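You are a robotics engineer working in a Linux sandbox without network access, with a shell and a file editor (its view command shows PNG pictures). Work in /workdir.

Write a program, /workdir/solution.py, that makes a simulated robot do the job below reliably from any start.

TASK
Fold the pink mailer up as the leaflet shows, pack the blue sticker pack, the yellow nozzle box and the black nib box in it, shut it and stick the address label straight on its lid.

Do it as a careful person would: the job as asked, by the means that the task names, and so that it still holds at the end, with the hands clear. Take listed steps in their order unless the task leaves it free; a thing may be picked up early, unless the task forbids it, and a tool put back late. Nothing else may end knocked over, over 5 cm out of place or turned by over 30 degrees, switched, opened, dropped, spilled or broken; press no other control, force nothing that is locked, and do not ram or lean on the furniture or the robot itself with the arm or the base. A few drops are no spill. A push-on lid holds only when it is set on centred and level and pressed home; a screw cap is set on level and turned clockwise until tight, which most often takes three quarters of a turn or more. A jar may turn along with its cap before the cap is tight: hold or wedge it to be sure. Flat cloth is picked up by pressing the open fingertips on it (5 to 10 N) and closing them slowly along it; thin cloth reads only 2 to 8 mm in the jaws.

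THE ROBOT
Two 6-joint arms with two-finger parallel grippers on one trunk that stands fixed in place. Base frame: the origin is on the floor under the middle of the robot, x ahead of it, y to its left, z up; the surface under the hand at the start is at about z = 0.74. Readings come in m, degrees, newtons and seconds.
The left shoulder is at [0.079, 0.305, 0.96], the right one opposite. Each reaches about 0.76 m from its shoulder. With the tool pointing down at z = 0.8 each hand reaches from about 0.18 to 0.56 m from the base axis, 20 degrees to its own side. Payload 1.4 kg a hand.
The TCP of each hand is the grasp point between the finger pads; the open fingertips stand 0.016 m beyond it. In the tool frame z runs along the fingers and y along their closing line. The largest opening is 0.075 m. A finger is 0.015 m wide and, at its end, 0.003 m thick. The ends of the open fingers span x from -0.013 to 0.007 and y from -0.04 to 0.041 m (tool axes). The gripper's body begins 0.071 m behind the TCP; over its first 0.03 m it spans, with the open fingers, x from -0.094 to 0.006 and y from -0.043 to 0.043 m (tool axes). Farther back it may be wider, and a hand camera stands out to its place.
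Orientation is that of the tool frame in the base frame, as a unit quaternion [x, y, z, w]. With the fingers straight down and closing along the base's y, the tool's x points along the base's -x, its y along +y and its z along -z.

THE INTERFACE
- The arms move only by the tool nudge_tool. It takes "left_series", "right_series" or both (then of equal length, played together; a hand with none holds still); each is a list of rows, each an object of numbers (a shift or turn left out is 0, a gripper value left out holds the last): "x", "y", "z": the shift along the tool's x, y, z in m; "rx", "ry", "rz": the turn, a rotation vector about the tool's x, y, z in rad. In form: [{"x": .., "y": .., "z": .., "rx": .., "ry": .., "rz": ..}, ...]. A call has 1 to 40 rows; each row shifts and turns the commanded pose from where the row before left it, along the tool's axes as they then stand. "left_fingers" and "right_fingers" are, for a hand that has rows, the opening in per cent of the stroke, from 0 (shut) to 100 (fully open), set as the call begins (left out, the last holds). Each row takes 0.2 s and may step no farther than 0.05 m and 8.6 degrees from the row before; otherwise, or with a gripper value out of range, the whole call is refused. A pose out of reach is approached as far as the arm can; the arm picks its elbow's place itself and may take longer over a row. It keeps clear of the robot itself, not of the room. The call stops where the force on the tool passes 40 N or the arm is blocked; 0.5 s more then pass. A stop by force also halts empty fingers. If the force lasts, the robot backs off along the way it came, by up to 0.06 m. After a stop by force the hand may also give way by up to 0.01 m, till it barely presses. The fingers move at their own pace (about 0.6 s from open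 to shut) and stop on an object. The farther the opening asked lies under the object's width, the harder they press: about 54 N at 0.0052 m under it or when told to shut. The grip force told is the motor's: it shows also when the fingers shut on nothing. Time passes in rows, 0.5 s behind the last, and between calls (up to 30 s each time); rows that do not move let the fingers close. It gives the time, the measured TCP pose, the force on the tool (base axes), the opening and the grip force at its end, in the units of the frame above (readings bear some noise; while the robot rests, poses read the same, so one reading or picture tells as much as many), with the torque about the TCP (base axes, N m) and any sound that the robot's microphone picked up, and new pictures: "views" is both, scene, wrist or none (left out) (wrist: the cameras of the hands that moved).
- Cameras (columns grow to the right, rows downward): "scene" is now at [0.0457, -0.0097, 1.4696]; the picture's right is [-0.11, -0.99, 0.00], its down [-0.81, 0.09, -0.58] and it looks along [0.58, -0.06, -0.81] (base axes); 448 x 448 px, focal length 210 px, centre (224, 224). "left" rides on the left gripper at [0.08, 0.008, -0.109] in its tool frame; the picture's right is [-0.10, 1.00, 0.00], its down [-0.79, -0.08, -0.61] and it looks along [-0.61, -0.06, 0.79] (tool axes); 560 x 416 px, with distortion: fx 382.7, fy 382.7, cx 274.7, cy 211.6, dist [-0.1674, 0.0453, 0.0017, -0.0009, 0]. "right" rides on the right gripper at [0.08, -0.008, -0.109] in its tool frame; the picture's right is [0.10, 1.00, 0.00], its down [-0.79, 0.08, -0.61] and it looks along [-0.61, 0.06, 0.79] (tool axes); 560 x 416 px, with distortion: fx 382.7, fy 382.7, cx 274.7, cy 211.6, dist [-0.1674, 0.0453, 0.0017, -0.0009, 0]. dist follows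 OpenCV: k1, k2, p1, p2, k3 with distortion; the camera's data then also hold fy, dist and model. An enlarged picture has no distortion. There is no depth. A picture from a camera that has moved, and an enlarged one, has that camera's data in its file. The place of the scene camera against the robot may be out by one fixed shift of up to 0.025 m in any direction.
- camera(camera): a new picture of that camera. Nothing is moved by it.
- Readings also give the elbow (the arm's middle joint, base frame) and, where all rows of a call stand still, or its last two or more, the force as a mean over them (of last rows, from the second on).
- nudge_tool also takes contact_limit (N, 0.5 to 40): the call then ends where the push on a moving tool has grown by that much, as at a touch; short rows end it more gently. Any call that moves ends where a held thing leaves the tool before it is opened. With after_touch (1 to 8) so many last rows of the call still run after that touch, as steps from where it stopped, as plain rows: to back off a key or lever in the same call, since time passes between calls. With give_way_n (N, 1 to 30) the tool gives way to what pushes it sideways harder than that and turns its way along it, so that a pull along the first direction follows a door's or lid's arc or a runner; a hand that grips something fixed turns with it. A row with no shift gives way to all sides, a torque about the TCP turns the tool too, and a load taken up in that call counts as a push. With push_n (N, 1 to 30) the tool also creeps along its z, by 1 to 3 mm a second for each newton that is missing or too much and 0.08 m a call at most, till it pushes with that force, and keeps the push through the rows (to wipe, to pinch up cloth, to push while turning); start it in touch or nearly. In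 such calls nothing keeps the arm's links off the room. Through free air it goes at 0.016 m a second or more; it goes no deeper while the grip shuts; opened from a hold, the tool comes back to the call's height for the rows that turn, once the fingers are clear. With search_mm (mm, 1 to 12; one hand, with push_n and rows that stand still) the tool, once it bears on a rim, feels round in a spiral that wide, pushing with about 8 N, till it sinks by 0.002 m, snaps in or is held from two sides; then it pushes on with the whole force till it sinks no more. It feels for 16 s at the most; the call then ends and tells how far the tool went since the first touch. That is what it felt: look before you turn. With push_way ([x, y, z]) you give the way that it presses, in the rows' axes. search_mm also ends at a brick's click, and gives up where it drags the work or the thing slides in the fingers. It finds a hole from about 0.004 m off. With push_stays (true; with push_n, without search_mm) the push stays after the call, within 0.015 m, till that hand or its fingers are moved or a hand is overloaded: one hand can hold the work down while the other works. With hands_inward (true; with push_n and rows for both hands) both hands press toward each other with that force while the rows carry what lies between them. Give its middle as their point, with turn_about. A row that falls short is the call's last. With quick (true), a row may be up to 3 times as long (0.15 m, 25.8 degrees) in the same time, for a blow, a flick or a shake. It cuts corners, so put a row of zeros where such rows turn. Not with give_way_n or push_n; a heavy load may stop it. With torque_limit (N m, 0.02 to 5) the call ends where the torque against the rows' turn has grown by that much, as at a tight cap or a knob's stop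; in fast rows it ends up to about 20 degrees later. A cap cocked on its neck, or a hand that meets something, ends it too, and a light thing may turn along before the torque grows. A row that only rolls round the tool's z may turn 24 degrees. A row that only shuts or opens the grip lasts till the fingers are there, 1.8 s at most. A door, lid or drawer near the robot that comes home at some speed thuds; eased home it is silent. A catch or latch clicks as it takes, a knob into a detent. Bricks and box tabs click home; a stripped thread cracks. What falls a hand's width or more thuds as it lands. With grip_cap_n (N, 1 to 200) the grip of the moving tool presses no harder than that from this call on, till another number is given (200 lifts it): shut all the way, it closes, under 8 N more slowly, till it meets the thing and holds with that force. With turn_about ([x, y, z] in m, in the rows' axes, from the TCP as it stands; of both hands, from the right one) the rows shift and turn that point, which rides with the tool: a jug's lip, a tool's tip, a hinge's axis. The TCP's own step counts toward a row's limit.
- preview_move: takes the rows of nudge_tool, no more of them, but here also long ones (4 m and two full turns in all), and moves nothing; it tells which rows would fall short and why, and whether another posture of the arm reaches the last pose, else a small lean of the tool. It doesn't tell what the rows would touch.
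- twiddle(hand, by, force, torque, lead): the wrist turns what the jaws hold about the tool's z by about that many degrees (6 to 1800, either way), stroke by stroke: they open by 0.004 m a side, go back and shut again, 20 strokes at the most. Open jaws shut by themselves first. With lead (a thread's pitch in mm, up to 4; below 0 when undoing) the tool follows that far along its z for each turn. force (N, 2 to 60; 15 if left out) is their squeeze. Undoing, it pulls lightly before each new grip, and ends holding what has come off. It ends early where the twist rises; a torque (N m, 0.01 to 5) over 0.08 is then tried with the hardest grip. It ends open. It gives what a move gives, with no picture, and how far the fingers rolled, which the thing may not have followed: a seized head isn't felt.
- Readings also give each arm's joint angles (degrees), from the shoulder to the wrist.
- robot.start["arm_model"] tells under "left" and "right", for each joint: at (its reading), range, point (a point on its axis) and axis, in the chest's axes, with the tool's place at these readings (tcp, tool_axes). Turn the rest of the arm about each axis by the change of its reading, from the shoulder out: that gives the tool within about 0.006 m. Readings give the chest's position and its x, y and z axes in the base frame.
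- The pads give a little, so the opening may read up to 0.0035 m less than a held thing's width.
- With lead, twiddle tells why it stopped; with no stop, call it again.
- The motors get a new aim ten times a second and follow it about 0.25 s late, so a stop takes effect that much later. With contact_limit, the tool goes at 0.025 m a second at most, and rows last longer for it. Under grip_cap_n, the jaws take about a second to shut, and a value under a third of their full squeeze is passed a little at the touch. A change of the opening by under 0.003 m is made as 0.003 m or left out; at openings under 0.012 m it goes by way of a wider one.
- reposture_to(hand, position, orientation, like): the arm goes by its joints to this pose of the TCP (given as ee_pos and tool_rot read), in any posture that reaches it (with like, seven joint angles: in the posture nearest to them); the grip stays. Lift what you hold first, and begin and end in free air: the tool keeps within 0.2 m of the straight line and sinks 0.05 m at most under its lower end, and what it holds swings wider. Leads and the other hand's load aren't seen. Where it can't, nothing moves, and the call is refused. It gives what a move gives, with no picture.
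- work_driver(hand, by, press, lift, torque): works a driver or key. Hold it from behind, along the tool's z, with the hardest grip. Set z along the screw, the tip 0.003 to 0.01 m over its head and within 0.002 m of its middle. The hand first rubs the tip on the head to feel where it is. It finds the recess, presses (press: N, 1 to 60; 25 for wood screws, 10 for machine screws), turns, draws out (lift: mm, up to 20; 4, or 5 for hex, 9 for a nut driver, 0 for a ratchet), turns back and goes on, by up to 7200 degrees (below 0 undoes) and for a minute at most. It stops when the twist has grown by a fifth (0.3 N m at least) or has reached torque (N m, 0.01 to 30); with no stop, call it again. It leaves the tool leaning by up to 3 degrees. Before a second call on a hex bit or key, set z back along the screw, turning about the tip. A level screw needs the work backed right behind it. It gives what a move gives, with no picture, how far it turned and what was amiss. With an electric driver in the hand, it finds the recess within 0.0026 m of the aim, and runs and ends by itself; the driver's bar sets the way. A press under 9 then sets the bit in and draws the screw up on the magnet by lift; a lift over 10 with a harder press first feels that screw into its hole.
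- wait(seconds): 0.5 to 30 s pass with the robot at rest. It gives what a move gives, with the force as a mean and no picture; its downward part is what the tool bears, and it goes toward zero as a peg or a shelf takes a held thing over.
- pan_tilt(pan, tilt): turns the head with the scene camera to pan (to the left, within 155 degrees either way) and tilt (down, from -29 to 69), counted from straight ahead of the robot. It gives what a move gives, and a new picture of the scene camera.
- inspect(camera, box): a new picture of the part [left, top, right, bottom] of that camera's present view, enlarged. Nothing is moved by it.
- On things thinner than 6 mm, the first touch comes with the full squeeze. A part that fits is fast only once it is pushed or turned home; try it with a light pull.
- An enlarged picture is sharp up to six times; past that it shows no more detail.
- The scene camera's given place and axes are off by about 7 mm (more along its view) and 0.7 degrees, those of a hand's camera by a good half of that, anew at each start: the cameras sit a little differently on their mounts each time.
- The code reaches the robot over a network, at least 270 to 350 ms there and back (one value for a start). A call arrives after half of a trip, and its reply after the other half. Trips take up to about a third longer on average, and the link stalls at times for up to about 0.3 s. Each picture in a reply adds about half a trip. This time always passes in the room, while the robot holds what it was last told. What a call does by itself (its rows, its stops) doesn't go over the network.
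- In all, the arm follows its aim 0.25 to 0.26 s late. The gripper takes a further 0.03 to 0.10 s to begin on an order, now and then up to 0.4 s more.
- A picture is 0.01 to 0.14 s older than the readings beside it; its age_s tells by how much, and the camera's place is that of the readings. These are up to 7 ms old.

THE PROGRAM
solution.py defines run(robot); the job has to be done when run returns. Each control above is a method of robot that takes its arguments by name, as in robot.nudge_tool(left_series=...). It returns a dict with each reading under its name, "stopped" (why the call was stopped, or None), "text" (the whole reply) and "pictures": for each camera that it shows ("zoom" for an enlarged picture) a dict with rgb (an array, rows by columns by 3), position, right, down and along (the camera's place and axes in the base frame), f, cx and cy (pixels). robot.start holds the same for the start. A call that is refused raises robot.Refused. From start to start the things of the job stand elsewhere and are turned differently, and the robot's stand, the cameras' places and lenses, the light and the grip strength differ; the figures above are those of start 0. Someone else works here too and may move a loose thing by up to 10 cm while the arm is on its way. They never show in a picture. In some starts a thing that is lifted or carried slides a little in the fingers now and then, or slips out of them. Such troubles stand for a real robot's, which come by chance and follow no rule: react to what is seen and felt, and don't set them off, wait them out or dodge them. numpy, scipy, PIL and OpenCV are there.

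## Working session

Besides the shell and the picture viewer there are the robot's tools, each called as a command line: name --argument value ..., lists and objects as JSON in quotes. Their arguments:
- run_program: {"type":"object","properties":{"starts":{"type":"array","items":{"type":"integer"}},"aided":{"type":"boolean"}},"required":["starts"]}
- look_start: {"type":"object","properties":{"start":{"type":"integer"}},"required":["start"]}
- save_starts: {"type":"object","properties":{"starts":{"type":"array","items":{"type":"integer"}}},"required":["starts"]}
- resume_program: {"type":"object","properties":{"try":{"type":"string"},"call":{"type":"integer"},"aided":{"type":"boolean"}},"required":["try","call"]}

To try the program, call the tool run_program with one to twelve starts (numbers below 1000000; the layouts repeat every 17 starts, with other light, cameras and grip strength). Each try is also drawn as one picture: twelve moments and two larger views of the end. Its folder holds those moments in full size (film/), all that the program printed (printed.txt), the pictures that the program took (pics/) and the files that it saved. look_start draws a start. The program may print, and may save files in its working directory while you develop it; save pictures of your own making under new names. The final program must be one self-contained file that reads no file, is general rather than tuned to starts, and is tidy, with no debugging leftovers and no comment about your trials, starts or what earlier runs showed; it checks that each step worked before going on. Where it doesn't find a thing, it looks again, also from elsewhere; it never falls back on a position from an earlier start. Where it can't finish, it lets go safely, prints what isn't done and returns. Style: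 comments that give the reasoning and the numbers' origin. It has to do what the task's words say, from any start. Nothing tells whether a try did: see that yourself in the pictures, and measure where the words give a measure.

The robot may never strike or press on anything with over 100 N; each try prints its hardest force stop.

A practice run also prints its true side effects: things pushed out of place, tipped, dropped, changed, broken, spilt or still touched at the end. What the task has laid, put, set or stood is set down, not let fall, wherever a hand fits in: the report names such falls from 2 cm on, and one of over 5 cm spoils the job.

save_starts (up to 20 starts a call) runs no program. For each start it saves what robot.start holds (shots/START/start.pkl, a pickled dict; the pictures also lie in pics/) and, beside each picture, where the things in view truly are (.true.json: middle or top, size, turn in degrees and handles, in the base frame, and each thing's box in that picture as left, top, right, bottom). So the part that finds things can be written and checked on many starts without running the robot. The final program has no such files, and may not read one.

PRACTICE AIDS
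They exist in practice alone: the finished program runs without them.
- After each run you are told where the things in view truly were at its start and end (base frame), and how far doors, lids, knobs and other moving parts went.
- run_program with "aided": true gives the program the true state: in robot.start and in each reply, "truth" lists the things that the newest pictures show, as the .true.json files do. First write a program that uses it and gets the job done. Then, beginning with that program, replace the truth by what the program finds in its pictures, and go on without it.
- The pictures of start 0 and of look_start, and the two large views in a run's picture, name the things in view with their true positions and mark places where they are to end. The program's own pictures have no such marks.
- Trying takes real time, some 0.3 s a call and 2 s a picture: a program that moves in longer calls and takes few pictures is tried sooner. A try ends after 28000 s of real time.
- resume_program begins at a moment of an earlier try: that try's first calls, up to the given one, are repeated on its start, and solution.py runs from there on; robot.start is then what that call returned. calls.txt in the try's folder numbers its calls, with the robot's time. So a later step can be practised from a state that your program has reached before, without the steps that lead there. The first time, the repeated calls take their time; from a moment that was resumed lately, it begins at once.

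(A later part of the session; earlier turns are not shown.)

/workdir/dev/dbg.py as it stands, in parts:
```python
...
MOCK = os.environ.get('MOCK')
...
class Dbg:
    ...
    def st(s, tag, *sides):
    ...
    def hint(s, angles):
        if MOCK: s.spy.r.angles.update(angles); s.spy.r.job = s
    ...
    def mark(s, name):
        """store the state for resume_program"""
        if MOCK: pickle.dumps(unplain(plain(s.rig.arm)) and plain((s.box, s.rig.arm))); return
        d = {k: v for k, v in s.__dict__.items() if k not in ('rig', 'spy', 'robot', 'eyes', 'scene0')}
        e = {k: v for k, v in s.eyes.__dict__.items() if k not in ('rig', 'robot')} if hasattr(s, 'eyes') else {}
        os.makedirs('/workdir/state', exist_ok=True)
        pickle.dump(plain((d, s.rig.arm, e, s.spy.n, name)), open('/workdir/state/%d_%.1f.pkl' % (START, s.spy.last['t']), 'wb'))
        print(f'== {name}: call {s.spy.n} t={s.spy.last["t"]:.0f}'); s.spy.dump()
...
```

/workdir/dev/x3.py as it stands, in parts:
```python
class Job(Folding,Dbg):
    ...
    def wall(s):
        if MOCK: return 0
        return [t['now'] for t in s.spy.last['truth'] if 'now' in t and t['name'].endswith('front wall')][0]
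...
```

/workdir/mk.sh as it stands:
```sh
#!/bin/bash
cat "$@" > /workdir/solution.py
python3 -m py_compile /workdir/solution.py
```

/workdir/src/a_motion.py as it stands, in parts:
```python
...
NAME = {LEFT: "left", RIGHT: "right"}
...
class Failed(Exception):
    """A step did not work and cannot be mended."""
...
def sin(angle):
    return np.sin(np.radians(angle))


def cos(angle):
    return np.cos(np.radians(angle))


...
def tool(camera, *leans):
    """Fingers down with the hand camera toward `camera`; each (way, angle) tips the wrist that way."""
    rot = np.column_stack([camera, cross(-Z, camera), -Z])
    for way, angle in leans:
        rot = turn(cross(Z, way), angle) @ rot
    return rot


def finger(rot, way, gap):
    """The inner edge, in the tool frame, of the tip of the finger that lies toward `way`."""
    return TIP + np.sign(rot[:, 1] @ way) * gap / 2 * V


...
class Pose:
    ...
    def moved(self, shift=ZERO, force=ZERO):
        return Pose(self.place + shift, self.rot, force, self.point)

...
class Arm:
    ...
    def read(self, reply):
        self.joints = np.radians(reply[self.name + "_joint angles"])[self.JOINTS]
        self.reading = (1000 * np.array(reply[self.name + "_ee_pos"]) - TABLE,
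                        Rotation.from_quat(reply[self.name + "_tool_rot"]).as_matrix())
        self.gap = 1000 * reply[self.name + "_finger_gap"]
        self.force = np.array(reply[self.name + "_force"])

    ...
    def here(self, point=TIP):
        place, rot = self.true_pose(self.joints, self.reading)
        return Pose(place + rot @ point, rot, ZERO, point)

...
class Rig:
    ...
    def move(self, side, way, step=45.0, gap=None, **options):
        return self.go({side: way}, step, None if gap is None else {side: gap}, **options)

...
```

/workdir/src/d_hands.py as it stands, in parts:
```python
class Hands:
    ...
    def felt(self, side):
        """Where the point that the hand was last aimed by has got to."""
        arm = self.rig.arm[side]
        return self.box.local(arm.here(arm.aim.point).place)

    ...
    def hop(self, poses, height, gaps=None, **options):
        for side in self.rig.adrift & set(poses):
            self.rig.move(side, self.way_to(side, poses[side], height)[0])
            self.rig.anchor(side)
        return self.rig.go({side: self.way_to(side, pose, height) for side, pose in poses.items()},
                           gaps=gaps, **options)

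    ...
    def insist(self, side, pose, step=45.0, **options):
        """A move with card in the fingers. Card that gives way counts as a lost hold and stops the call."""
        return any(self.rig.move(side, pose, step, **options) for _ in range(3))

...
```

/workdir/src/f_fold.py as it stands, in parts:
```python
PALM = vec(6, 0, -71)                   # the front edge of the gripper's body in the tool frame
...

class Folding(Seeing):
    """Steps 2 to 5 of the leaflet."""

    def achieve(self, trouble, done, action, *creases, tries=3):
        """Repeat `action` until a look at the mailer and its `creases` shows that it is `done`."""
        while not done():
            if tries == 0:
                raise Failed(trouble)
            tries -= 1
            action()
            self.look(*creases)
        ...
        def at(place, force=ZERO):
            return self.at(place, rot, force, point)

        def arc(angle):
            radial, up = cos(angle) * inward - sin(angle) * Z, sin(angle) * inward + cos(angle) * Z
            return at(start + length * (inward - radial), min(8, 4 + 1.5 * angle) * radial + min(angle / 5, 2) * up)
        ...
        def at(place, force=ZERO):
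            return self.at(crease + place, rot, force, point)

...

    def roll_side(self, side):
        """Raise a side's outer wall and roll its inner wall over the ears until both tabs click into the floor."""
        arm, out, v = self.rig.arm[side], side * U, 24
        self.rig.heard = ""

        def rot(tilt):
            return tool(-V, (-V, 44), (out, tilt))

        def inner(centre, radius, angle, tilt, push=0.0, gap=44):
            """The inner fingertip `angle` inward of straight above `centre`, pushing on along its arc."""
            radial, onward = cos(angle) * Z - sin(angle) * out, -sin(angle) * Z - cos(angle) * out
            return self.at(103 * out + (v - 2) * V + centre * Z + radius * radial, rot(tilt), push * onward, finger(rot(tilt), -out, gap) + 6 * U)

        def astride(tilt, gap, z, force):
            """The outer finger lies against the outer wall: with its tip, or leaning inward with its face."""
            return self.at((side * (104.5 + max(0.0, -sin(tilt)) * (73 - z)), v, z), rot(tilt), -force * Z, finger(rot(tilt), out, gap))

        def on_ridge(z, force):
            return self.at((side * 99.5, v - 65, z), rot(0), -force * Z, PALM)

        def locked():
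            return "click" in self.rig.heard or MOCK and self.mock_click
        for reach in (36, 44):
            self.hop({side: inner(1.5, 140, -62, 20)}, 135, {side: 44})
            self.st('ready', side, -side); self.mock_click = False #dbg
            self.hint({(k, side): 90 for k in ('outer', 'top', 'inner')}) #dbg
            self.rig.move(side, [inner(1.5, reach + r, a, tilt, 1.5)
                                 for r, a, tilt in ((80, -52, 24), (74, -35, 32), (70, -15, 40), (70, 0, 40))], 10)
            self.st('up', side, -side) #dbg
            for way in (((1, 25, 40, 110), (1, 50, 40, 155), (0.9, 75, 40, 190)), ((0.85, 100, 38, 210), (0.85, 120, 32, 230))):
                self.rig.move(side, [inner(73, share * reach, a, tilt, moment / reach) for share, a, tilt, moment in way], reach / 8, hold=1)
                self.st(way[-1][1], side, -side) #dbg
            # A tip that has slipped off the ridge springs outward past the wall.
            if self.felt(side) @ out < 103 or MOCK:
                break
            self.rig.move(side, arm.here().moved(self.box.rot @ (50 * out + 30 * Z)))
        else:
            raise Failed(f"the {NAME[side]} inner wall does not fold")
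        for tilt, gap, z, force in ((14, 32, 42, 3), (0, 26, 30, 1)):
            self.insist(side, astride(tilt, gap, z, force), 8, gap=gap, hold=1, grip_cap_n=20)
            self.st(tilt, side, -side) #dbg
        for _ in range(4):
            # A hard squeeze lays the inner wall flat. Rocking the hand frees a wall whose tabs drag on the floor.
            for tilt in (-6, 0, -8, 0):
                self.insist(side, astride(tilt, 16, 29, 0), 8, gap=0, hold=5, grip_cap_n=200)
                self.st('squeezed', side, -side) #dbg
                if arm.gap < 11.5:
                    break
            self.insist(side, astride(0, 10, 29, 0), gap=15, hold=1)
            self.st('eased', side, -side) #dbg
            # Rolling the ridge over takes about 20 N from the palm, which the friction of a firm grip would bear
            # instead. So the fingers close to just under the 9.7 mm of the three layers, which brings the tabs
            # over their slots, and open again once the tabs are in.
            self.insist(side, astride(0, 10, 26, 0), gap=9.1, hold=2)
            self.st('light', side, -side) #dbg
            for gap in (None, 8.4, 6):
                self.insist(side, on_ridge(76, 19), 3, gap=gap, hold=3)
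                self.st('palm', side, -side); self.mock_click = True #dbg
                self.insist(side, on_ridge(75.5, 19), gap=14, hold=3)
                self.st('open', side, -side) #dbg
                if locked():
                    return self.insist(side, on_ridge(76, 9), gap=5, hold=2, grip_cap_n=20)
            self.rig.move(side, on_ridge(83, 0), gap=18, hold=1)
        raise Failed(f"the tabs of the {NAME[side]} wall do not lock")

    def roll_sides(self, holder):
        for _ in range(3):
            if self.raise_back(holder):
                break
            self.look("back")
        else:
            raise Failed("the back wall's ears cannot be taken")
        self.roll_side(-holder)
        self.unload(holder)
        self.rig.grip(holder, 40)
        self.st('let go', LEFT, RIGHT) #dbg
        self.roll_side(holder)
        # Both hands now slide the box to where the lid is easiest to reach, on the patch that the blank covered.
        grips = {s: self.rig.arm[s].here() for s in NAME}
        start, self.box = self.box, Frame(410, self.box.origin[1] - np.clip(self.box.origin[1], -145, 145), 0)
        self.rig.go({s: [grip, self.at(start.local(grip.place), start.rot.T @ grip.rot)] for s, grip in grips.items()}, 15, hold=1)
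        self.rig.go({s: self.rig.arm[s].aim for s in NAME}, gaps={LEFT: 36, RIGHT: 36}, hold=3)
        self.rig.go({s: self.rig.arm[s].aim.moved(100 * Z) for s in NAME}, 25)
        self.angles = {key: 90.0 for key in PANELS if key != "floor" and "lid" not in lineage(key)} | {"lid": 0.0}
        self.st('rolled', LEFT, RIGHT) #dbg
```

```bash
cd /workdir && cat dev/x5.py dev/tab.py b.sh final.py; python3 dev/tab.py 068_start23 068_start21 067_start27 067_start35 | head -150
```

```text
class DJob(Job,Dbg):
    def __init__(s,robot):
        spy=Spy(robot); s.setup(spy); Job.__init__(s,spy); s.hint({})
        if MOCK: s.use_prior(); s.box=Frame(*MOCK_BOX); s.find_mailer=s.park
STOP=os.environ.get('STOP') or 'xx'
def run(robot):
    j=DJob(robot); done=j.restore()
    try:
        for name,f in j.steps():
            if done:
                if name==done: done=None
                continue
            if MOCK: print(name)
            f(); j.mark(name)
            if STOP in name: break
    except Failed as e: print('FAILED',e)
    except Exception:
        import traceback; print(traceback.format_exc())
    j.spy.dump()
import pickle,sys,glob,numpy as np
s=lambda a:np.sin(np.radians(a)); c=lambda a:np.cos(np.radians(a))
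for run in sys.argv[1:]:
    d=glob.glob('/workdir/runs/'+run+'*')[0]; print(d)
    last={}
    for cl in pickle.load(open(d+'/calls.pkl','rb')):
        r=cl['r']; T={t['name'][12:]:t['now'] for t in r.get('truth',[]) if 'now' in t}
        for sd in ('left','right'):
            if sd+'_series' not in cl['k']: continue
            try: o,t,i=[T[sd+' '+k] for k in ('outer wall','wall top','inner wall')]
            except KeyError: continue
            if o+t+i<245 or last.get(sd,0)>2: continue
            if 'click' in r['text'] or last.get(sd): last[sd]=last.get(sd,0)+1
            u=103+71.3*c(o)+6.7*c(o+t)+71*c(o+t+i); z=1.5+71.3*s(o)+6.7*s(o+t)+71*s(o+t+i)
            print(cl['n'],sd[0],'o%.1f t%.1f i%.1f  tab u%.1f z%.1f'%(o,t,i,u,z),'ask',round(cl['k'].get(sd+'_fingers',-1)*.75),'cap',cl['k'].get('grip_cap_n',''),'gap %.1f'%(1000*r[sd+'_finger_gap']),'G',r[sd+'_gripper_force'],'Fz',r[sd+'_force'][2],'CLICK'*('click' in r['text']), 'STOP'*bool(r['stopped']))
#!/bin/bash
cd /workdir; ./mk.sh src/a_*.py src/b_*.py src/c_*.py dev/dbg.py src/[d-w]_*.py dev/$1.py
# builds the clean, self-contained solution.py
import re,glob,py_compile
s=open('src/0_doc.txt').read()+''.join(open(f).read() for f in sorted(glob.glob('src/[a-z]_*.py')))
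s=''.join(l for l in s.splitlines(True) if '#dbg' not in l)
for a in (' or MOCK and self.mock_click',' or MOCK',' if not MOCK else (vec(200, -650), vec(1000, 650))',' if not MOCK else 0',' if not MOCK else 62',' if not MOCK else (thing, 1)',
          ' if not MOCK else (label, 1.0 * (self.rig.arm[LEFT].gap > 9))',' if not MOCK else Frame(*MOCK_BOX)'): s=s.replace(a,'')
assert not re.search(r'MOCK|mock|\.hint\(|\.st\(|self\.found|self\.goods\(|self\.seen\(',s)
open('solution.py','w').write(s); py_compile.compile('solution.py',doraise=True)
print(len(s.splitlines()),'lines; long:',sum(len(l)>120 for l in s.splitlines()))
/workdir/runs/068_start23
191 l o89.0 t71.2 i90.9  tab u74.9 z7.9 ask 26 cap 20 gap 25.3 G 1.2 Fz 3.0  
192 l o90.4 t67.5 i112.4  tab u96.7 z4.3 ask 0 cap 200 gap 8.7 G 57.5 Fz 6.7  
193 l o89.7 t65.9 i108.9  tab u90.5 z4.9 ask 15 cap  gap 14.8 G 0.6 Fz -2.0  
194 l o90.0 t66.8 i113.2  tab u96.8 z4.4 ask 9 cap  gap 8.7 G 58.0 Fz 1.2  STOP
196 l o90.0 t67.3 i112.7  tab u96.8 z4.4 ask 9 cap  gap 8.5 G 57.5 Fz 3.5  
197 l o90.0 t68.1 i111.9  tab u96.8 z4.3 ask -1 cap  gap 8.5 G 56.8 Fz 24.1  
198 l o90.1 t69.6 i108.7  tab u94.6 z4.2 ask 14 cap  gap 13.9 G 0.4 Fz 23.5  
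199 l o90.3 t70.0 i110.1  tab u96.8 z4.1 ask 8 cap  gap 9.1 G 23.1 Fz 22.1  
200 l o89.8 t69.9 i108.4  tab u94.6 z4.2 ask 14 cap  gap 14.0 G 0.1 Fz 22.6  
201 l o90.3 t69.9 i110.2  tab u96.8 z4.1 ask 6 cap  gap 9.0 G 36.7 Fz 22.7  
202 l o89.8 t69.8 i108.7  tab u94.9 z4.2 ask 14 cap  gap 13.9 G 0.0 Fz 22.3  
203 l o89.5 t67.3 i105.4  tab u87.8 z5.1 ask 18 cap  gap 17.9 G 0.3 Fz 1.3  
204 l o90.3 t68.5 i111.5  tab u96.8 z4.2 ask 0 cap 200 gap 8.5 G 57.8 Fz 4.5  
205 l o89.7 t65.0 i109.4  tab u90.0 z5.0 ask 15 cap  gap 14.7 G 0.4 Fz 0.0  
206 l o90.1 t66.6 i113.4  tab u96.8 z4.5 ask 9 cap  gap 8.5 G 58.2 Fz -0.6  
207 l o90.1 t67.2 i112.8  tab u96.8 z4.4 ask -1 cap  gap 8.5 G 58.0 Fz 25.8  
208 l o89.8 t72.8 i100.0  tab u87.7 z4.4 ask 14 cap  gap 15.3 G 17.9 Fz 26.0  
209 l o90.0 t69.3 i110.7  tab u96.7 z4.2 ask 8 cap  gap 8.5 G 46.8 Fz 6.9  STOP
211 l o90.0 t69.2 i110.9  tab u96.9 z4.2 ask 8 cap  gap 8.5 G 46.4 Fz 21.9  
212 l o89.8 t70.1 i107.7  tab u94.0 z4.2 ask 14 cap  gap 13.6 G 0.2 Fz 22.6  
213 l o90.1 t70.0 i110.0  tab u96.7 z4.1 ask 6 cap  gap 8.8 G 29.4 Fz 22.6  
214 l o90.2 t69.3 i109.1  tab u94.7 z4.2 ask 14 cap  gap 13.9 G 0.2 Fz 23.6  
215 l o89.7 t68.5 i106.9  tab u91.1 z4.5 ask 18 cap  gap 18.1 G 1.0 Fz 0.0  
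216 l o90.3 t70.3 i109.8  tab u96.8 z4.0 ask 0 cap 200 gap 8.5 G 57.7 Fz 3.2  
217 l o89.8 t66.4 i109.4  tab u91.7 z4.7 ask 15 cap  gap 14.7 G 0.5 Fz -1.4  
218 l o90.1 t66.9 i113.1  tab u96.8 z4.4 ask 9 cap  gap 9.0 G 28.3 Fz -0.4  STOP
219 l o90.1 t66.1 i113.8  tab u96.7 z4.5 ask 9 cap  gap 9.2 G 5.9 Fz -0.1  
220 l o90.0 t72.4 i107.7  tab u96.7 z3.8 ask -1 cap  gap 9.4 G 6.8 Fz 24.5  
221 l o90.0 t69.8 i105.8  tab u91.3 z4.3 ask 14 cap  gap 12.7 G 7.4 Fz 25.3  
222 l o90.4 t68.8 i109.8  tab u95.0 z4.2 ask 8 cap  gap 9.9 G 25.4 Fz 25.0  
223 l o89.6 t71.2 i104.0  tab u90.7 z4.3 ask 14 cap  gap 14.0 G 0.1 Fz 23.9  
224 l o90.2 t70.1 i110.0  tab u96.8 z4.1 ask 6 cap  gap 9.0 G 28.1 Fz 24.0  
225 l o89.7 t70.7 i104.4  tab u90.6 z4.3 ask 14 cap  gap 14.0 G 1.1 Fz 24.3  
226 l o89.4 t69.4 i102.8  tab u87.1 z5.0 ask 18 cap  gap 18.1 G 0.8 Fz -1.1  
227 l o90.3 t68.3 i111.7  tab u96.8 z4.2 ask 0 cap 200 gap 8.5 G 58.0 Fz 2.7  
228 l o89.8 t65.4 i109.6  tab u90.7 z4.9 ask 15 cap  gap 14.6 G 0.3 Fz -2.8  
229 l o90.0 t65.9 i112.9  tab u95.4 z4.6 ask 9 cap  gap 10.5 G 11.2 Fz 0.1  
230 l o90.2 t70.6 i109.5  tab u96.8 z4.0 ask -1 cap  gap 8.5 G 57.3 Fz 25.7  
231 l o90.2 t70.4 i103.8  tab u89.5 z4.4 ask 14 cap  gap 14.3 G 4.0 Fz 25.2  
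232 l o90.4 t68.8 i110.1  tab u95.4 z4.2 ask 8 cap  gap 9.7 G 29.0 Fz 23.3  
233 l o89.6 t70.8 i104.5  tab u90.9 z4.3 ask 14 cap  gap 14.1 G 0.5 Fz 24.1  
234 l o90.0 t70.4 i109.7  tab u96.8 z4.0 ask 6 cap  gap 9.0 G 31.6 Fz 24.8  
235 l o89.9 t69.6 i109.3  tab u95.4 z4.2 ask 14 cap  gap 13.9 G 0.6 Fz 23.9  
236 l o89.6 t68.8 i104.7  tab u88.7 z4.8 ask 18 cap  gap 18.1 G 0.7 Fz -0.3  
/workdir/runs/068_start21
164 l o89.0 t66.0 i95.4  tab u74.4 z8.7 ask 26 cap 20 gap 24.1 G 1.3 Fz 3.9  
165 l o90.3 t67.1 i112.8  tab u96.7 z4.4 ask 0 cap 200 gap 8.7 G 54.7 Fz 6.7  
166 l o89.8 t63.1 i111.7  tab u90.6 z5.2 ask 15 cap  gap 14.6 G 0.8 Fz -1.4  
167 l o89.9 t71.4 i108.8  tab u96.9 z3.9 ask 9 cap  gap 8.7 G 55.3 Fz 1.0  STOP
169 l o90.0 t71.6 i108.5  tab u96.8 z3.9 ask 9 cap  gap 8.4 G 54.9 Fz 14.6  
170 l o90.3 t71.6 i108.5  tab u96.8 z3.9 ask -1 cap  gap 8.4 G 55.2 Fz 11.4  STOP
172 l o90.3 t71.0 i109.1  tab u96.8 z3.9 ask -1 cap  gap 8.4 G 55.1 Fz 11.7  STOP
174 l o90.2 t70.6 i109.5  tab u96.8 z4.0 ask -1 cap  gap 8.7 G 55.2 Fz 24.4  
175 l o90.3 t69.0 i109.9  tab u95.4 z4.2 ask 14 cap  gap 13.7 G 1.0 Fz 27.1  
176 l o90.3 t68.7 i110.3  tab u95.5 z4.2 ask 8 cap  gap 9.8 G 27.6 Fz 25.2  
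177 l o90.0 t81.1 i98.3  tab u95.6 z2.8 ask 14 cap  gap 14.0 G 0.0 Fz 24.9 CLICK 
178 l o90.1 t89.4 i91.0  tab u96.8 z1.9 ask 5 cap 20 gap 9.2 G 27.1 Fz 16.2  
188 r o90.4 t23.7 i134.9  tab u74.3 z12.6 ask 26 cap 20 gap 26.0 G 3.2 Fz 4.8  
189 r o90.4 t57.2 i122.3  tab u96.7 z5.4 ask 0 cap 200 gap 9.0 G 55.0 Fz 8.3  
190 r o90.3 t48.9 i123.4  tab u88.4 z6.8 ask 15 cap  gap 15.1 G 0.9 Fz -0.4  
191 r o90.4 t57.1 i122.4  tab u96.7 z5.4 ask 9 cap  gap 8.1 G 50.5 Fz -0.3  STOP
192 l o89.6 t90.2 i90.2  tab u96.8 z1.8 ask -1 cap  gap 9.0 G 25.8 Fz 14.1  
193 r o90.4 t57.9 i121.7  tab u96.8 z5.3 ask 9 cap  gap 8.1 G 50.5 Fz 2.8  
194 r o90.4 t59.2 i120.4  tab u96.7 z5.2 ask -1 cap  gap 8.1 G 50.5 Fz 29.7  
195 r o90.3 t71.7 i101.1  tab u87.7 z4.4 ask 14 cap  gap 15.4 G 11.7 Fz 27.1  
196 r o89.9 t73.7 i106.5  tab u96.8 z3.7 ask 8 cap  gap 9.0 G 18.1 Fz 26.8  
197 r o89.7 t84.0 i96.3  tab u96.7 z2.5 ask 14 cap  gap 14.0 G 0.0 Fz 25.0 CLICK 
198 r o90.3 t85.4 i95.0  tab u96.8 z2.3 ask 5 cap 20 gap 9.0 G 16.9 Fz 18.5  
199 r o90.3 t85.4 i95.0  tab u96.8 z2.3 ask -1 cap  gap 9.0 G 17.0 Fz 3.4  
/workdir/runs/067_start27
164 l o89.2 t57.8 i102.5  tab u73.5 z9.9 ask 26 cap 20 gap 25.8 G 3.5 Fz 6.4  
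165 l o90.4 t59.1 i120.5  tab u96.7 z5.2 ask 0 cap 200 gap 9.0 G 56.2 Fz 10.3  
166 l o90.0 t55.3 i117.2  tab u88.2 z6.2 ask 15 cap  gap 15.2 G 0.3 Fz 0.9  
167 l o90.4 t59.3 i119.9  tab u96.2 z5.2 ask 9 cap  gap 9.2 G 4.6 Fz 5.2  
168 l o90.3 t60.5 i119.1  tab u96.7 z5.1 ask -1 cap  gap 9.0 G 3.6 Fz 0.1  STOP
170 l o90.1 t65.9 i114.0  tab u96.8 z4.5 ask -1 cap  gap 9.2 G 3.9 Fz 25.1  
171 l o89.6 t71.3 i103.2  tab u89.9 z4.4 ask 14 cap  gap 14.4 G 1.0 Fz 24.4  
172 l o90.2 t69.0 i109.2  tab u94.5 z4.2 ask 8 cap  gap 10.0 G 19.2 Fz 26.3  
173 l o89.8 t69.9 i108.4  tab u94.6 z4.2 ask 14 cap  gap 14.0 G 0.0 Fz 26.6  
174 l o90.4 t68.8 i109.7  tab u94.9 z4.2 ask 6 cap  gap 9.8 G 31.4 Fz 26.2  
175 l o89.8 t69.8 i108.9  tab u95.1 z4.2 ask 14 cap  gap 13.8 G 0.1 Fz 26.4  
176 l o89.7 t65.2 i108.1  tab u88.7 z5.2 ask 18 cap  gap 17.8 G 0.4 Fz -1.9  
177 l o90.3 t67.1 i112.9  tab u96.8 z4.4 ask 0 cap 200 gap 8.6 G 55.9 Fz 3.2  
178 l o89.8 t62.5 i111.9  tab u90.1 z5.3 ask 15 cap  gap 14.6 G 0.5 Fz -1.7  
179 l o90.2 t63.0 i116.7  tab u96.6 z4.8 ask 9 cap  gap 8.6 G 27.7 Fz 0.7  
180 l o90.0 t71.8 i108.3  tab u96.8 z3.9 ask -1 cap  gap 9.4 G 4.7 Fz 26.1  
181 l o89.7 t81.2 i99.1  tab u96.8 z2.9 ask 14 cap  gap 14.4 G 0.1 Fz 25.3 CLICK 
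182 l o90.3 t89.3 i91.1  tab u96.8 z1.9 ask 5 cap 20 gap 8.8 G 36.3 Fz 14.1  
192 r o90.3 t26.3 i133.4  tab u75.3 z12.1 ask 26 cap 20 gap 24.8 G 1.6 Fz 2.9  
193 r o90.4 t56.7 i122.8  tab u96.8 z5.4 ask 0 cap 200 gap 9.0 G 56.4 Fz 7.1  
194 r o90.3 t48.2 i123.4  tab u87.6 z6.9 ask 15 cap  gap 15.2 G 0.9 Fz -0.7  
195 r o90.4 t56.1 i121.9  tab u94.9 z5.5 ask 9 cap  gap 10.0 G 7.1 Fz 2.7  
196 r o89.8 t77.4 i102.8  tab u96.7 z3.3 ask -1 cap  gap 9.4 G 4.9 Fz 24.3  
197 r o89.6 t84.6 i95.0  tab u95.8 z2.5 ask 14 cap  gap 14.2 G 0.1 Fz 25.1 CLICK 
198 r o90.2 t88.8 i91.6  tab u96.8 z1.9 ask 5 cap 20 gap 9.0 G 21.0 Fz 14.3  
199 l o89.6 t89.8 i90.6  tab u96.8 z1.9 ask -1 cap  gap 8.8 G 35.5 Fz 3.2  
199 r o90.1 t88.8 i91.6  tab u96.8 z1.9 ask -1 cap  gap 9.0 G 21.3 Fz 7.5  
/workdir/runs/067_start35
155 l o89.1 t60.7 i100.2  tab u74.0 z9.4 ask 26 cap 20 gap 25.4 G 2.0 Fz 2.0  
156 l o90.4 t61.7 i118.0  tab u96.7 z4.9 ask 0 cap 200 gap 9.0 G 59.4 Fz 8.8  
157 l o89.9 t56.9 i115.7  tab u88.3 z6.1 ask 15 cap  gap 14.8 G 1.4 Fz -1.4  
158 l o90.3 t59.8 i119.6  tab u96.4 z5.1 ask 9 cap  gap 9.0 G 5.9 Fz 4.4  
159 l o90.2 t64.3 i115.5  tab u96.7 z4.7 ask -1 cap  gap 9.0 G 5.6 Fz 25.1  
160 l o89.6 t69.6 i105.1  tab u90.2 z4.5 ask 14 cap  gap 14.0 G 0.1 Fz 24.1  
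161 l o90.3 t68.8 i110.2  tab u95.5 z4.2 ask 8 cap  gap 9.4 G 32.4 Fz 25.0  
162 l o89.9 t69.5 i109.5  tab u95.5 z4.2 ask 14 cap  gap 14.0 G 0.2 Fz 22.5  
163 l o90.2 t68.0 i112.0  tab u96.8 z4.3 ask 6 cap  gap 8.6 G 31.3 Fz 20.0  
164 l o89.6 t70.1 i105.1  tab u90.8 z4.4 ask 14 cap  gap 13.7 G 0.0 Fz 15.8  
165 l o89.7 t66.0 i107.9  tab u89.4 z5.0 ask 18 cap  gap 17.5 G 0.5 Fz -2.6  
166 l o90.3 t69.7 i110.4  tab u96.8 z4.1 ask 0 cap 200 gap 8.6 G 60.6 Fz 3.9  
167 l o89.8 t63.7 i110.8  tab u90.2 z5.1 ask 15 cap  gap 14.8 G 0.9 Fz -0.6  
168 l o90.0 t68.2 i111.7  tab u96.7 z4.3 ask 9 cap  gap 9.0 G 20.0 Fz -0.7  
169 l o89.7 t80.2 i100.1  tab u96.8 z3.0 ask -1 cap  gap 9.4 G 0.6 Fz 26.7 CLICK 
170 l o89.6 t83.3 i96.1  tab u95.6 z2.6 ask 14 cap  gap 14.4 G 0.1 Fz 22.7  
171 l o90.0 t89.7 i90.7  tab u96.8 z1.8 ask 5 cap 20 gap 9.0 G 16.0 Fz 16.9  
179 r o89.4 t98.3 i61.0  tab u71.3 z5.7 ask 26 cap 20 gap 25.7 G 1.2 Fz 3.3  
180 r o90.4 t68.1 i111.8  tab u96.6 z4.3 ask 0 cap 200 gap 9.0 G 59.9 Fz 10.1  
181 r o89.5 t71.8 i102.3  tab u89.4 z4.4 ask 15 cap  gap 13.7 G 4.4 Fz -0.4  
182 r o90.0 t70.2 i109.8  tab u96.7 z4.1 ask 9 cap  gap 9.0 G 26.0 Fz 0.7  STOP
184 r o90.0 t69.3 i110.7  tab u96.7 z4.2 ask 9 cap  gap 9.0 G 17.3 Fz 0.4  
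185 r o89.6 t90.2 i90.1  tab u96.7 z1.8 ask -1 cap  gap 9.4 G 5.7 Fz 26.4 CLICK 
186 r o89.6 t90.1 i89.3  tab u95.6 z1.8 ask 14 cap  gap 14.4 G 0.2 Fz 27.2  
187 r o89.9 t90.8 i89.6  tab u96.8 z1.7 ask 5 cap 20 gap 9.0 G 17.2 Fz 15.6  
```

```bash
cd /workdir && cat dev/dbg.py res.py mk.sh; ls state | tail -20; grep -n "==" runs/068_start23/log.txt; sed -n '/== raise the right/,$p' runs/068_start23/log.txt | cut -c1-260 | head -60
```

```text
# ---------------- development only ----------------
import os, pickle, builtins, sys
from PIL import Image
sys.path.insert(0, '/workdir/dev'); import things
np.set_printoptions(precision=1, suppress=True, linewidth=200)
MOCK = os.environ.get('MOCK')
START = int(MOCK) if MOCK else int(os.getcwd().split('start')[-1].split('_')[0])
VAR = START // 17
_log = sys.stdout if MOCK else open('log.txt', 'w')
def print(*a, **k): _log.write(' '.join(str(x) for x in a) + '\n'); _log.flush()
PRIOR = {LEFT: ([0, -.65, .65, -2.1, 1.7, -4.35], [-8, -7, -2.2]), RIGHT: ([.2, -1.1, .7, -2.05, 1.8, 0], [-8.3, 2.5, -3.7])}
SH = {'left ': 'L', 'right ': 'R', 'front ': 'f', 'back ': 'b', 'outer wall': 'o', 'inner wall': 'i', 'wall top': 't', 'lid wing': 'w', 'tuck flap': 'tuck', 'wall': 'W', 'ear': 'e'}
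def thing(r, n):
    for t in r.get('truth', []):
        if t['name'] == n: return t
GAUGE = [Frame(0, 0, 90)]
def truth_frame(r):
    t = thing(r, 'pink mailer')
    return Frame(*GAUGE[0].world(vec(*t['centre']) * 1000)[:2], t['yaw'] + GAUGE[0].yaw) if t else None
def plain(o):
    if isinstance(o, dict): return {k: plain(v) for k, v in o.items()}
    if isinstance(o, (list, tuple)): return type(o)(plain(v) for v in o)
    if type(o).__name__ in globals() and hasattr(o, '__dict__') and type(o).__module__ == __name__: return {'__cls': type(o).__name__, **plain(o.__dict__)}
    return o
def unplain(o):
    if isinstance(o, dict):
        d = {k: unplain(v) for k, v in o.items()}
        if '__cls' in d:
            x = object.__new__(globals()[d.pop('__cls')]); x.__dict__.update(d); return x
        return d
    if isinstance(o, (list, tuple)): return type(o)(unplain(v) for v in o)
    return o
KEY = {'front wall': 'front', 'back wall': 'back', 'lid': 'lid', 'tuck flap': 'tuck'}
for _s, _n in NAME.items():
    for _a, _b in (('outer wall', 'outer'), ('inner wall', 'inner'), ('wall top', 'top'), ('lid wing', 'wing'), ('front ear', 'front ear'), ('back ear', 'back ear')): KEY[_n + ' ' + _a] = (_b, _s)
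class Spy:
    """wraps the robot: counts calls, logs odd replies, keeps pictures"""
    def __init__(s, robot): s.r = robot; s.start = robot.start; s.Refused = robot.Refused; s.n = s.nb = 0; s.pics = []; s.calls = []; s.last = robot.start; s.rig = None; s.ang = {}; s.tag = ''
    def __getattr__(s, name):
        def f(**k):
            r = getattr(s.r, name)(**k); s.n += 1; s.last = {**s.last, **r}
            if not MOCK: s.calls.append(dict(n=s.n, name=name, k=k, r={a: b for a, b in r.items() if a not in ('pictures', 'arm_model')}))
            for l in r['text'].split('\n'):
                if l.strip() and not l.startswith(('left_', 'right_', 'chest', 'head', 't:', 'left joints', 'right joints')) and 'stops so far' not in l and name not in ('inspect', 'camera', 'preview_move', 'pan_tilt'): s.bad(l)
            for key, p in r.get('pictures', {}).items():
                if not MOCK:
                    s.pics.append(dict(n=s.n, key=key, pic=p, tag=s.tag, r={a: b for a, b in s.last.items() if a not in ('pictures', 'arm_model')}))
            return r
        return f
    def bad(s, l):
        s.nb += 1
        if s.nb < 40: print('  !!', s.n, l.replace('hand out of reach, approached as far as the arm can', 'short').replace('(the readings are from after the stop); the commanded pose is now the measured one', '')[:130])
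        if s.nb == 60: raise Failed('too many odd replies')
    def dump(s):
        if not MOCK: pickle.dump((s.pics, s.start), open('keep.pkl', 'wb')); pickle.dump(s.calls, open('calls.pkl', 'wb'))
class Dbg:
    def setup(s, spy):
        s.spy = spy; s.prev = {}; s.k = 0; s.mock_in = set()
    def use_prior(s):
        for side, a in s.rig.arm.items():
            a.offsets = np.radians(PRIOR[side][0]); a.shift = vec(*PRIOR[side][1]); a.rebase()
    def set_gauge(s):
        s.gauge = GAUGE[0]
        if MOCK or not truth_frame(s.spy.last): return
        f = truth_frame(s.spy.last); dy = s.box.yaw - f.yaw; s.gauge = GAUGE[0] = Frame(*(s.box.origin - turn(Z, dy) @ f.origin)[:2], 90 + dy)
        print('gauge', s.box.origin - f.origin, round(dy, 1), 'scene', s.scene_error[:3], np.degrees(s.scene_error[3:]))
    def relocate(s):
        f = truth_frame(s.spy.last)
        if f and not MOCK: s.box = f
    def st(s, tag, *sides):
        if MOCK: s.spy.r.report(tag); return
        a = {}
        for t in s.spy.last.get('truth', []):
            if 'now' in t:
                k = t['name'][12:]
                for x, y in SH.items(): k = k.replace(x, y)
                a[k] = t['now']
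        o = ' '.join(f'{k}={v:.0f}' for k, v in sorted(a.items()) if abs(v - s.prev.get(k, 0)) > 1.4); s.prev.update({k: v for k, v in a.items() if abs(v - s.prev.get(k, 0)) > 1.4})
        f = truth_frame(s.spy.last); t = thing(s.spy.last, 'pink mailer')
        if f:
            d = s.box.local(f.origin); y = f.yaw - s.box.yaw
            if np.linalg.norm(d) > 1.5 or abs(y) > 1 or t['tilt'] > 1: o += f" |{d[0]:.0f},{d[1]:.0f} y{y:.0f} t{t['tilt']}"
        hs = []
        for side in sides:
            arm = s.rig.arm[side]; p = s.box.local(arm.here(arm.aim.point).place); F = s.box.rot.T @ arm.force
            hs.append(f"{NAME[side][0]}({p[0]:.0f},{p[1]:.0f},{p[2]:.1f})F({F[0]:.0f},{F[1]:.0f},{F[2]:.0f})g{arm.gap:.0f}")
        print(f'[{s.spy.n}] {tag}'.replace('array','').replace(' ',''), *hs, o)
    def hint(s, angles):
        if MOCK: s.spy.r.angles.update(angles); s.spy.r.job = s
    def save(s, view, tag, mailer=None):
        im = np.ascontiguousarray(view.rgb.astype(np.uint8)); s.k += 1
        if mailer:
            for p in mailer.edges(view)[2][::2]: im[int(p[1] + .5), int(p[0] + .5)] = (0, 0, 255)
        Image.fromarray(im).save('v_%02d_%s.png' % (s.k, tag))
    def seen(s, m, share, creases, view):
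        s.save(view, 'look', m); f = truth_frame(s.spy.last); T = {KEY[t['name'][12:]]: t['now'] for t in s.spy.last.get('truth', []) if 'now' in t}
        moved = s.box.local(m.box.origin)[:2]; old = s.box; s.box = m.box; s.st('look'); s.box = old
        nm = lambda k: k if isinstance(k, str) else k[0] + 'LR'[k[1] > 0]
        print(f'    seen {m.box.origin[:2].round()} y{m.box.yaw:.1f} moved {moved.round()} share {share:.2f}', *[f"{nm(k)}:{m.angles.get(k, 0):.0f}" for k in creases],
              *[f"!{nm(k)}:{m.angles.get(k, 0):.0f}/{a:.0f}" for k, a in T.items() if abs(m.angles.get(k, 0) - a) > 10])
    def found(s, name, frame, score):
        if MOCK: return
        t = thing(s.spy.last, name); e = ''
        if t and score > 0.25: e = f"err {frame.local(GAUGE[0].world(vec(*t['centre']) * 1000))[:2]} {wrap(t['yaw'] + GAUGE[0].yaw - 90 * (name != 'address label') - frame.yaw, 180):.1f}"
        print(f'    [{s.spy.n}] {name[:4]} {frame.origin[:2].round()} {frame.yaw:.0f} s{score:.2f}', e)
    def goods(s, *names):
        if MOCK or not s.spy.start.get('truth'): return
        s.spy.camera(camera='scene')
        for n in names:
            t = thing(s.spy.last, n)
            if t: print('   ', n, s.box.local(GAUGE[0].world(vec(*t['centre']) * 1000 - TABLE)), round(wrap(t['yaw'] + GAUGE[0].yaw - s.box.yaw, 180), 1), t['tilt'])
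    def mark(s, name):
        """store the state for resume_program"""
        if MOCK: pickle.dumps(unplain(plain(s.rig.arm)) and plain((s.box, s.rig.arm))); return
        d = {k: v for k, v in s.__dict__.items() if k not in ('rig', 'spy', 'robot', 'eyes', 'scene0')}
        e = {k: v for k, v in s.eyes.__dict__.items() if k not in ('rig', 'robot')} if hasattr(s, 'eyes') else {}
        os.makedirs('/workdir/state', exist_ok=True)
        pickle.dump(plain((d, s.rig.arm, e, s.spy.n, name)), open('/workdir/state/%d_%.1f.pkl' % (START, s.spy.last['t']), 'wb'))
        print(f'== {name}: call {s.spy.n} t={s.spy.last["t"]:.0f}'); s.spy.dump()
    def restore(s):
        t = s.spy.start['t']
        if MOCK or t < 1: return None
        c = [(abs(float(f.split('_')[1][:-4]) - t), -os.path.getmtime('/workdir/state/' + f), f) for f in os.listdir('/workdir/state') if f.startswith('%d_' % START)]
        d, arms, e, n, name = unplain(pickle.load(open('/workdir/state/' + min(c)[2], 'rb')))
        s.__dict__.update(d); s.rig.arm.update(arms); s.spy.n = n; s.rig.take(s.spy.start)
        GAUGE[0] = s.gauge
        print('resumed after', name, min(c)[0]); return name
#!/usr/bin/env python3
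# res.py RUN CALL : store the state of a try after that call, for resume_program
import sys,pickle,os
run,call=sys.argv[1],int(sys.argv[2])
rec,scene=pickle.load(open(f'/workdir/runs/{run}/rec.pkl','rb'))
e=[r for r in rec if r['calls']==call][0]
os.makedirs('/workdir/state',exist_ok=True)
d={k:v for k,v in e.items() if k!='r'}; d['scene']=scene
pickle.dump(d,open('/workdir/state/%d.pkl'%int(run.split('start')[-1].split('_')[0]),'wb')); print('t',e['r']['t'])
#!/bin/bash
cat "$@" > /workdir/solution.py
python3 -m py_compile /workdir/solution.py
9_452.4.pkl
9_459.3.pkl
9_472.9.pkl
9_473.8.pkl
9_481.6.pkl
9_484.6.pkl
9_493.6.pkl
9_494.5.pkl
9_499.9.pkl
9_503.8.pkl
9_517.5.pkl
9_537.9.pkl
9_539.4.pkl
9_561.0.pkl
9_575.8.pkl
9_576.4.pkl
9_591.2.pkl
9_636.6.pkl
9_73.3.pkl
9_91.5.pkl
9:== find the things: call 20 t=29
14:== lay the blank out: call 28 t=60
30:== fold the front wall: call 49 t=129
37:== fold the left front ear: call 58 t=156
44:== fold the right front ear: call 67 t=182
77:== fold the left back ear: call 119 t=311
90:== fold the right back ear: call 136 t=355
102:== raise the left side: call 153 t=403
114:== raise the right side: call 170 t=450
== raise the right side: call 170 t=450
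[173]earheld r(99,103,42.2)F(1,-0,2)g2 Rbe=90 |-2,-1 y1 t0
[174]swung r(98,75,57.4)F(1,-1,11)g2  |-2,-0 y1 t0
[176]earheld l(-99,75,53.9)F(3,3,2)g2 Lbe=90 |-2,-0 y1 t0
[179]swung l(-101,51,54.3)F(5,4,1)g2 Lbe=88 |16,17 y1 t8
[181]earheld r(102,54,56.6)F(1,-1,2)g2 Lo=40 Rbe=92 Ro=35 |6,10 y3 t0
[184]swung r(99,30,44.1)F(1,4,0)g2 bW=84 |4,7 y4 t2
[185]held r(100,21,38.4)F(1,-1,9)g2  |4,0 y4 t0
[186]ready l(-227,22,68.0)F(-1,1,3)g44 r(100,21,38.3)F(0,-0,9)g2  |4,0 y4 t0
[187]up l(-101,21,110.3)F(-4,-2,1)g44 r(100,21,38.3)F(1,-1,8)g2 Lo=82 |4,0 y4 t0
[188]75 l(-71,20,82.8)F(1,2,4)g44 r(100,21,38.3)F(1,1,8)g2 Lbe=92 Li=42 Lo=90 Lt=42 |4,-1 y4 t0
[189]120 l(-80,21,56.4)F(-1,-1,6)g44 r(100,21,38.3)F(0,-1,8)g2 Lfe=89 Li=67 Lo=88 Lt=74 |4,-1 y4 t0
[190]14 l(-103,23,41.6)F(-3,-1,3)g30 r(100,21,38.3)F(0,-0,8)g2 Li=74 |5,-1 y4 t0
[191]0 l(-103,26,33.0)F(-3,-1,3)g25 r(100,21,38.3)F(1,-0,8)g2 Lbe=90 Li=91 Lt=71 |5,-1 y4 t0
[192]squeezed l(-102,27,33.0)F(-6,0,7)g9 r(102,21,38.5)F(1,-4,10)g2 Li=112 Lo=90 Lt=68 |6,1 y3 t0
[193]eased l(-99,25,30.9)F(6,2,-2)g15 r(102,21,38.4)F(-0,-3,8)g2 Li=109 Lt=66 Rbe=94 |7,-1 y4 t0
  !! 194 stopped in row 3 (left hand): the held thing left the tool; the commanded pose is now the measured one
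[196]light l(-102,27,29.2)F(-2,-1,3)g8 r(101,21,37.7)F(-0,0,10)g2 Li=113 Rbe=92 |3,3 y3 t0
[197]palm l(-98,-39,80.2)F(-1,-6,24)g8 r(101,21,37.6)F(1,1,7)g2 Lt=68 |3,3 y3 t0
[198]open l(-97,-40,78.7)F(-2,-2,23)g14 r(101,21,37.5)F(-0,-0,9)g2 Li=109 Lt=70 |4,2 y3 t0
[199]palm l(-98,-40,78.9)F(-3,-3,22)g9 r(101,21,37.5)F(0,-0,10)g2  |4,2 y3 t0
[200]open l(-97,-39,78.7)F(-2,-3,23)g14 r(101,21,37.5)F(0,-1,8)g2  |4,2 y3 t0
[201]palm l(-98,-40,78.8)F(-2,-2,23)g9 r(101,21,37.3)F(-1,0,10)g2 Li=110 |4,2 y3 t0
[202]open l(-97,-39,78.7)F(-0,-3,22)g14 r(101,21,37.3)F(1,0,9)g2 Li=109 |4,2 y3 t0
[204]squeezed l(-103,25,30.1)F(-7,-0,4)g8 r(101,21,37.3)F(1,-1,10)g2 Li=112 |4,3 y2 t1
[205]eased l(-100,24,28.2)F(-3,-2,0)g15 r(102,21,37.7)F(-0,2,8)g2 Li=109 Lt=65 |4,3 y3 t0
[206]light l(-101,24,26.6)F(1,1,-1)g8 r(102,21,37.5)F(-1,0,10)g2 Li=113 Lt=67 |4,3 y2 t0
[207]palm l(-98,-42,79.0)F(-2,-4,26)g8 r(102,21,37.4)F(0,2,8)g2  |4,3 y2 t0
[208]open l(-96,-41,78.3)F(-1,-5,26)g15 r(102,21,37.4)F(0,1,7)g2 Li=100 Lt=73 |4,3 y2 t0
  !! 209 stopped in row 3 (left hand): the held thing left the tool; the commanded pose is now the measured one
  !! 210 stopped in row 3 (left hand): the held thing left the tool; the commanded pose is now the measured one
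[211]palm l(-99,-40,77.7)F(2,0,22)g8 r(103,25,39.7)F(0,-2,4)g2 Li=111 Lt=69 |5,6 y2 t0
[212]open l(-97,-39,78.1)F(-1,-1,23)g14 r(103,24,39.4)F(0,-1,1)g2 Li=108 |5,6 y1 t0
[213]palm l(-97,-40,78.5)F(-1,-1,23)g9 r(104,24,39.2)F(0,-1,1)g2 Li=110 |5,6 y1 t0
[214]open l(-96,-38,78.6)F(-3,-3,24)g14 r(104,24,39.1)F(1,0,1)g2  |5,6 y1 t0
[216]squeezed l(-100,26,29.8)F(-6,-1,3)g8 r(104,24,39.1)F(2,-0,1)g2  |6,6 y1 t1
[217]eased l(-100,24,28.5)F(4,1,-1)g15 r(102,24,39.2)F(0,-1,2)g2 Lt=66 |5,4 y2 t0
  !! 218 stopped in row 3 (left hand): the held thing left the tool; the commanded pose is now the measured one
[219]light l(-100,24,26.3)F(0,1,-0)g9 r(103,24,39.4)F(-1,0,0)g2 Li=114 |4,5 y2 t0
[220]palm l(-98,-42,78.6)F(-0,-3,24)g9 r(103,24,39.3)F(-1,0,1)g2 Li=108 Lt=72 |4,4 y2 t0
[221]open l(-97,-41,78.8)F(-2,-3,25)g13 r(103,24,39.3)F(0,-0,1)g2 Li=106 Lt=70 |4,5 y2 t0
[222]palm l(-97,-41,79.0)F(-3,-2,25)g10 r(103,24,39.3)F(-1,-1,1)g2 Lfe=91 Li=110 |5,5 y2 t0
[223]open l(-97,-40,78.4)F(-0,-1,24)g14 r(103,24,39.4)F(-1,-2,1)g2 Li=104 Lt=71 |5,5 y2 t0
[224]palm l(-97,-40,78.8)F(-3,-3,24)g9 r(103,24,39.3)F(0,-1,-0)g2 Li=110 |5,5 y2 t0
[225]open l(-97,-40,78.5)F(-0,-3,24)g14 r(103,24,39.3)F(1,-1,-0)g2 Li=104 |5,5 y2 t0
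[227]squeezed l(-101,26,31.0)F(-5,-1,3)g8 r(103,24,39.4)F(1,-0,1)g2 Li=112 Lt=68 |6,6 y1 t1
[228]eased l(-100,25,29.5)F(6,2,-3)g15 r(102,24,39.6)F(-0,-0,2)g2 Li=110 Lt=65 |4,4 y3 t0
[229]light l(-102,26,27.0)F(6,1,0)g10 r(103,24,39.5)F(0,-0,1)g2 Li=113 |4,4 y2 t0
[230]palm l(-98,-41,78.8)F(-3,-5,26)g8 r(103,24,39.4)F(1,-0,-0)g2 Li=110 Lt=71 |5,4 y2 t0
[231]open l(-97,-41,78.3)F(-1,-3,25)g14 r(103,24,39.4)F(0,-1,1)g2 Li=104 |5,4 y2 t0
[232]palm l(-97,-41,79.1)F(-1,-3,23)g10 r(103,24,39.4)F(1,-0,2)g2 Li=110 Lt=69 |5,4 y2 t0
[233]open l(-96,-40,78.9)F(-3,-5,24)g14 r(103,24,39.5)F(1,-0,1)g2 Li=104 Lt=71 |5,5 y2 t0
[234]palm l(-98,-41,78.4)F(-1,-1,25)g9 r(103,24,39.4)F(0,0,1)g2 Li=110 |5,5 y2 t0
[235]open l(-96,-40,78.7)F(-2,-4,24)g14 r(103,24,39.5)F(0,-0,1)g2  |5,5 y2 t0
FAILED the tabs of the left wall do not lock
```

```bash
cd /workdir && cp -r src /tmp/src_before_lock && python3 - <<'E'
s=open('src/f_fold.py').read()
a=s.index('    def roll_side(self, side):'); b=s.index('    def roll_sides(self, holder):')
new='''    def roll_side(self, side):
        """Raise a side's outer wall and roll its inner wall over the ears, ending with a finger on either side."""
        arm, out = self.rig.arm[side], side * U
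        self.rig.heard = ""

        def inner(centre, radius, angle, tilt, push=0.0):
            """The inner fingertip `angle` inward of straight above `centre`, pushing on along its arc."""
            radial, onward = cos(angle) * Z - sin(angle) * out, -sin(angle) * Z - cos(angle) * out
            rot = along_wall(side, tilt)
            place = 103 * out + 22 * V + centre * Z + radius * radial
            return self.at(place, rot, push * onward, finger(rot, -out, 44) + 6 * U)
        for reach in (36, 44):
            self.hop({side: inner(1.5, 140, -62, 20)}, 135, {side: 44})
            self.st('ready', side, -side) #dbg
            self.hint({(k, side): 90 for k in ('outer', 'top', 'inner')}) #dbg
            self.rig.move(side, [inner(1.5, reach + r, a, tilt, 1.5)
                                 for r, a, tilt in ((80, -52, 24), (74, -35, 32), (70, -15, 40), (70, 0, 40))], 10)
            self.st('up', side, -side) #dbg
            # The last number is the moment in N mm that the two creases of the ridge take at that angle.
            for way in (((1, 25, 40, 110), (1, 50, 40, 155), (0.9, 75, 40, 190)),
                        ((0.85, 100, 38, 210), (0.85, 120, 32, 230))):
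                self.rig.move(side, [inner(73, share * reach, a, tilt, moment / reach)
                                     for share, a, tilt, moment in way], reach / 8, hold=1)
                self.st(way[-1][1], side, -side) #dbg
            # A tip that has slipped off the ridge springs outward past the wall.
            if self.felt(side) @ out < 103 or MOCK:
                break
            self.rig.move(side, arm.here().moved(self.box.rot @ (50 * out + 30 * Z)))
        else:
            raise Failed(f"the {NAME[side]} inner wall does not fold")
        for tilt, gap, z, force in ((14, 32, 42, 3), (0, 26, 30, 1)):
            self.insist(side, self.astride(side, tilt, gap, z, force), 8, gap=gap, hold=1, grip_cap_n=20)
            self.st(tilt, side, -side) #dbg

    def astride(self, side, tilt, gap, z, force):
        """The outer finger lies against a side wall: with its tip, or leaning inward with its face."""
        rot, u = along_wall(side, tilt), 104.5 + max(0.0, -sin(tilt)) * (73 - z)
        return self.at((side * u, 24, z), rot, -force * Z, finger(rot, side * U, gap))

    def lock_side(self, side):
        """Press a rolled side's ridge down until both tabs click into the floor. The hand then holds the wall."""
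        arm = self.rig.arm[side]

        def on_ridge(tilt, force, z=76):
            return self.at((side * 99.5, -41, z), along_wall(side, tilt), -force * Z, PALM)
        for _ in range(4):
            # A hard squeeze lays the inner wall flat. Rocking the hand frees a wall whose tabs drag on the floor.
            for tilt in (-6, 0, -8, 0):
                self.insist(side, self.astride(side, tilt, 16, 29, 0), 8, gap=0, hold=5, grip_cap_n=200)
                self.st('squeezed', side, -side) #dbg
                if arm.gap < 11.5:
                    break
            # Rolling the ridge over takes about 24 N from the palm, which the friction of a grip would bear instead.
            # So the fingers stand 3 mm wider than the three layers, and the hand twists to hold the tabs over their
            # slots. The twist is slowly let off and put on again: somewhere on the way nothing rubs.
            self.insist(side, self.astride(side, -7, 12, 29, 0), gap=13, hold=2)
            self.st('twisted', side, -side) #dbg
            self.insist(side, [on_ridge(-7, 0, 80), on_ridge(-7, 24)], 3, hold=2)
            self.st('palm', side, -side) #dbg
            for tilts in (range(-7, -3), range(-3, 2), range(1, -5, -1), range(-5, -11, -1), range(-10, -4), range(-4, 1)):
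                self.rig.move(side, [on_ridge(tilt, 24) for tilt in tilts], hold=1)
                self.st(tilts[-1], side, -side) #dbg
                if "click" in self.rig.heard or MOCK:
                    self.rig.move(side, on_ridge(0, 24), hold=2)
                    self.st('home', side, -side) #dbg
                    return self.insist(side, on_ridge(0, 9), gap=5, hold=2, grip_cap_n=20)
            self.rig.move(side, on_ridge(0, 0, 83), gap=18, hold=1)
        raise Failed(f"the tabs of the {NAME[side]} wall do not lock")

'''
s=s[:a]+new+s[b:]
s=s.replace('''        self.roll_side(-holder)
''','''        self.roll_side(-holder)
        self.mark('first rolled') #dbg
        self.lock_side(-holder)
''').replace('''        self.roll_side(holder)
''','''        self.roll_side(holder)
        self.lock_side(holder)
''')
s=s.replace('''

class Folding(Seeing):''','''

def along_wall(side, tilt):
    """Fingers on either side of a side wall, laid back so far that the palm reaches its ridge."""
    return tool(-V, (-V, 44), (side * U, tilt))


class Folding(Seeing):''')
open('src/f_fold.py','w').write(s)
E
./b.sh x5 && Q=1 python3 dev/mock.py 6 366,-172,0 2>&1 | tail -30
```

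```text
find the things
lay the blank out
station (array([ 200., -650.]), array([1000.,  650.])) [ 366. -172.    0.] 0.0
longer 0.0 0.0
fold the front wall
fold the left front ear
fold the right front ear
fold the left back ear
  hop -miss=-6(l)
  top -miss=-13(l)
fold the right back ear
raise the left side
raise the right side
lock the side walls
  ear held -miss=-10(l)
pack the goods
fold the right wing
  lid held -miss=-5(r)
fold the left wing
fold the tuck
shut the lid
stick the label on
   soft [ -0.  -21.9  86.8] -21.882917236212553 86.8298245314679 2.5 [-1.1  0.3 -0.7] 0.0
   hard [ -0.  -21.9  86.8] 2.5 [-1.1  0.3 -0.7] 0.0
see that the lid has stayed shut
time 656
```

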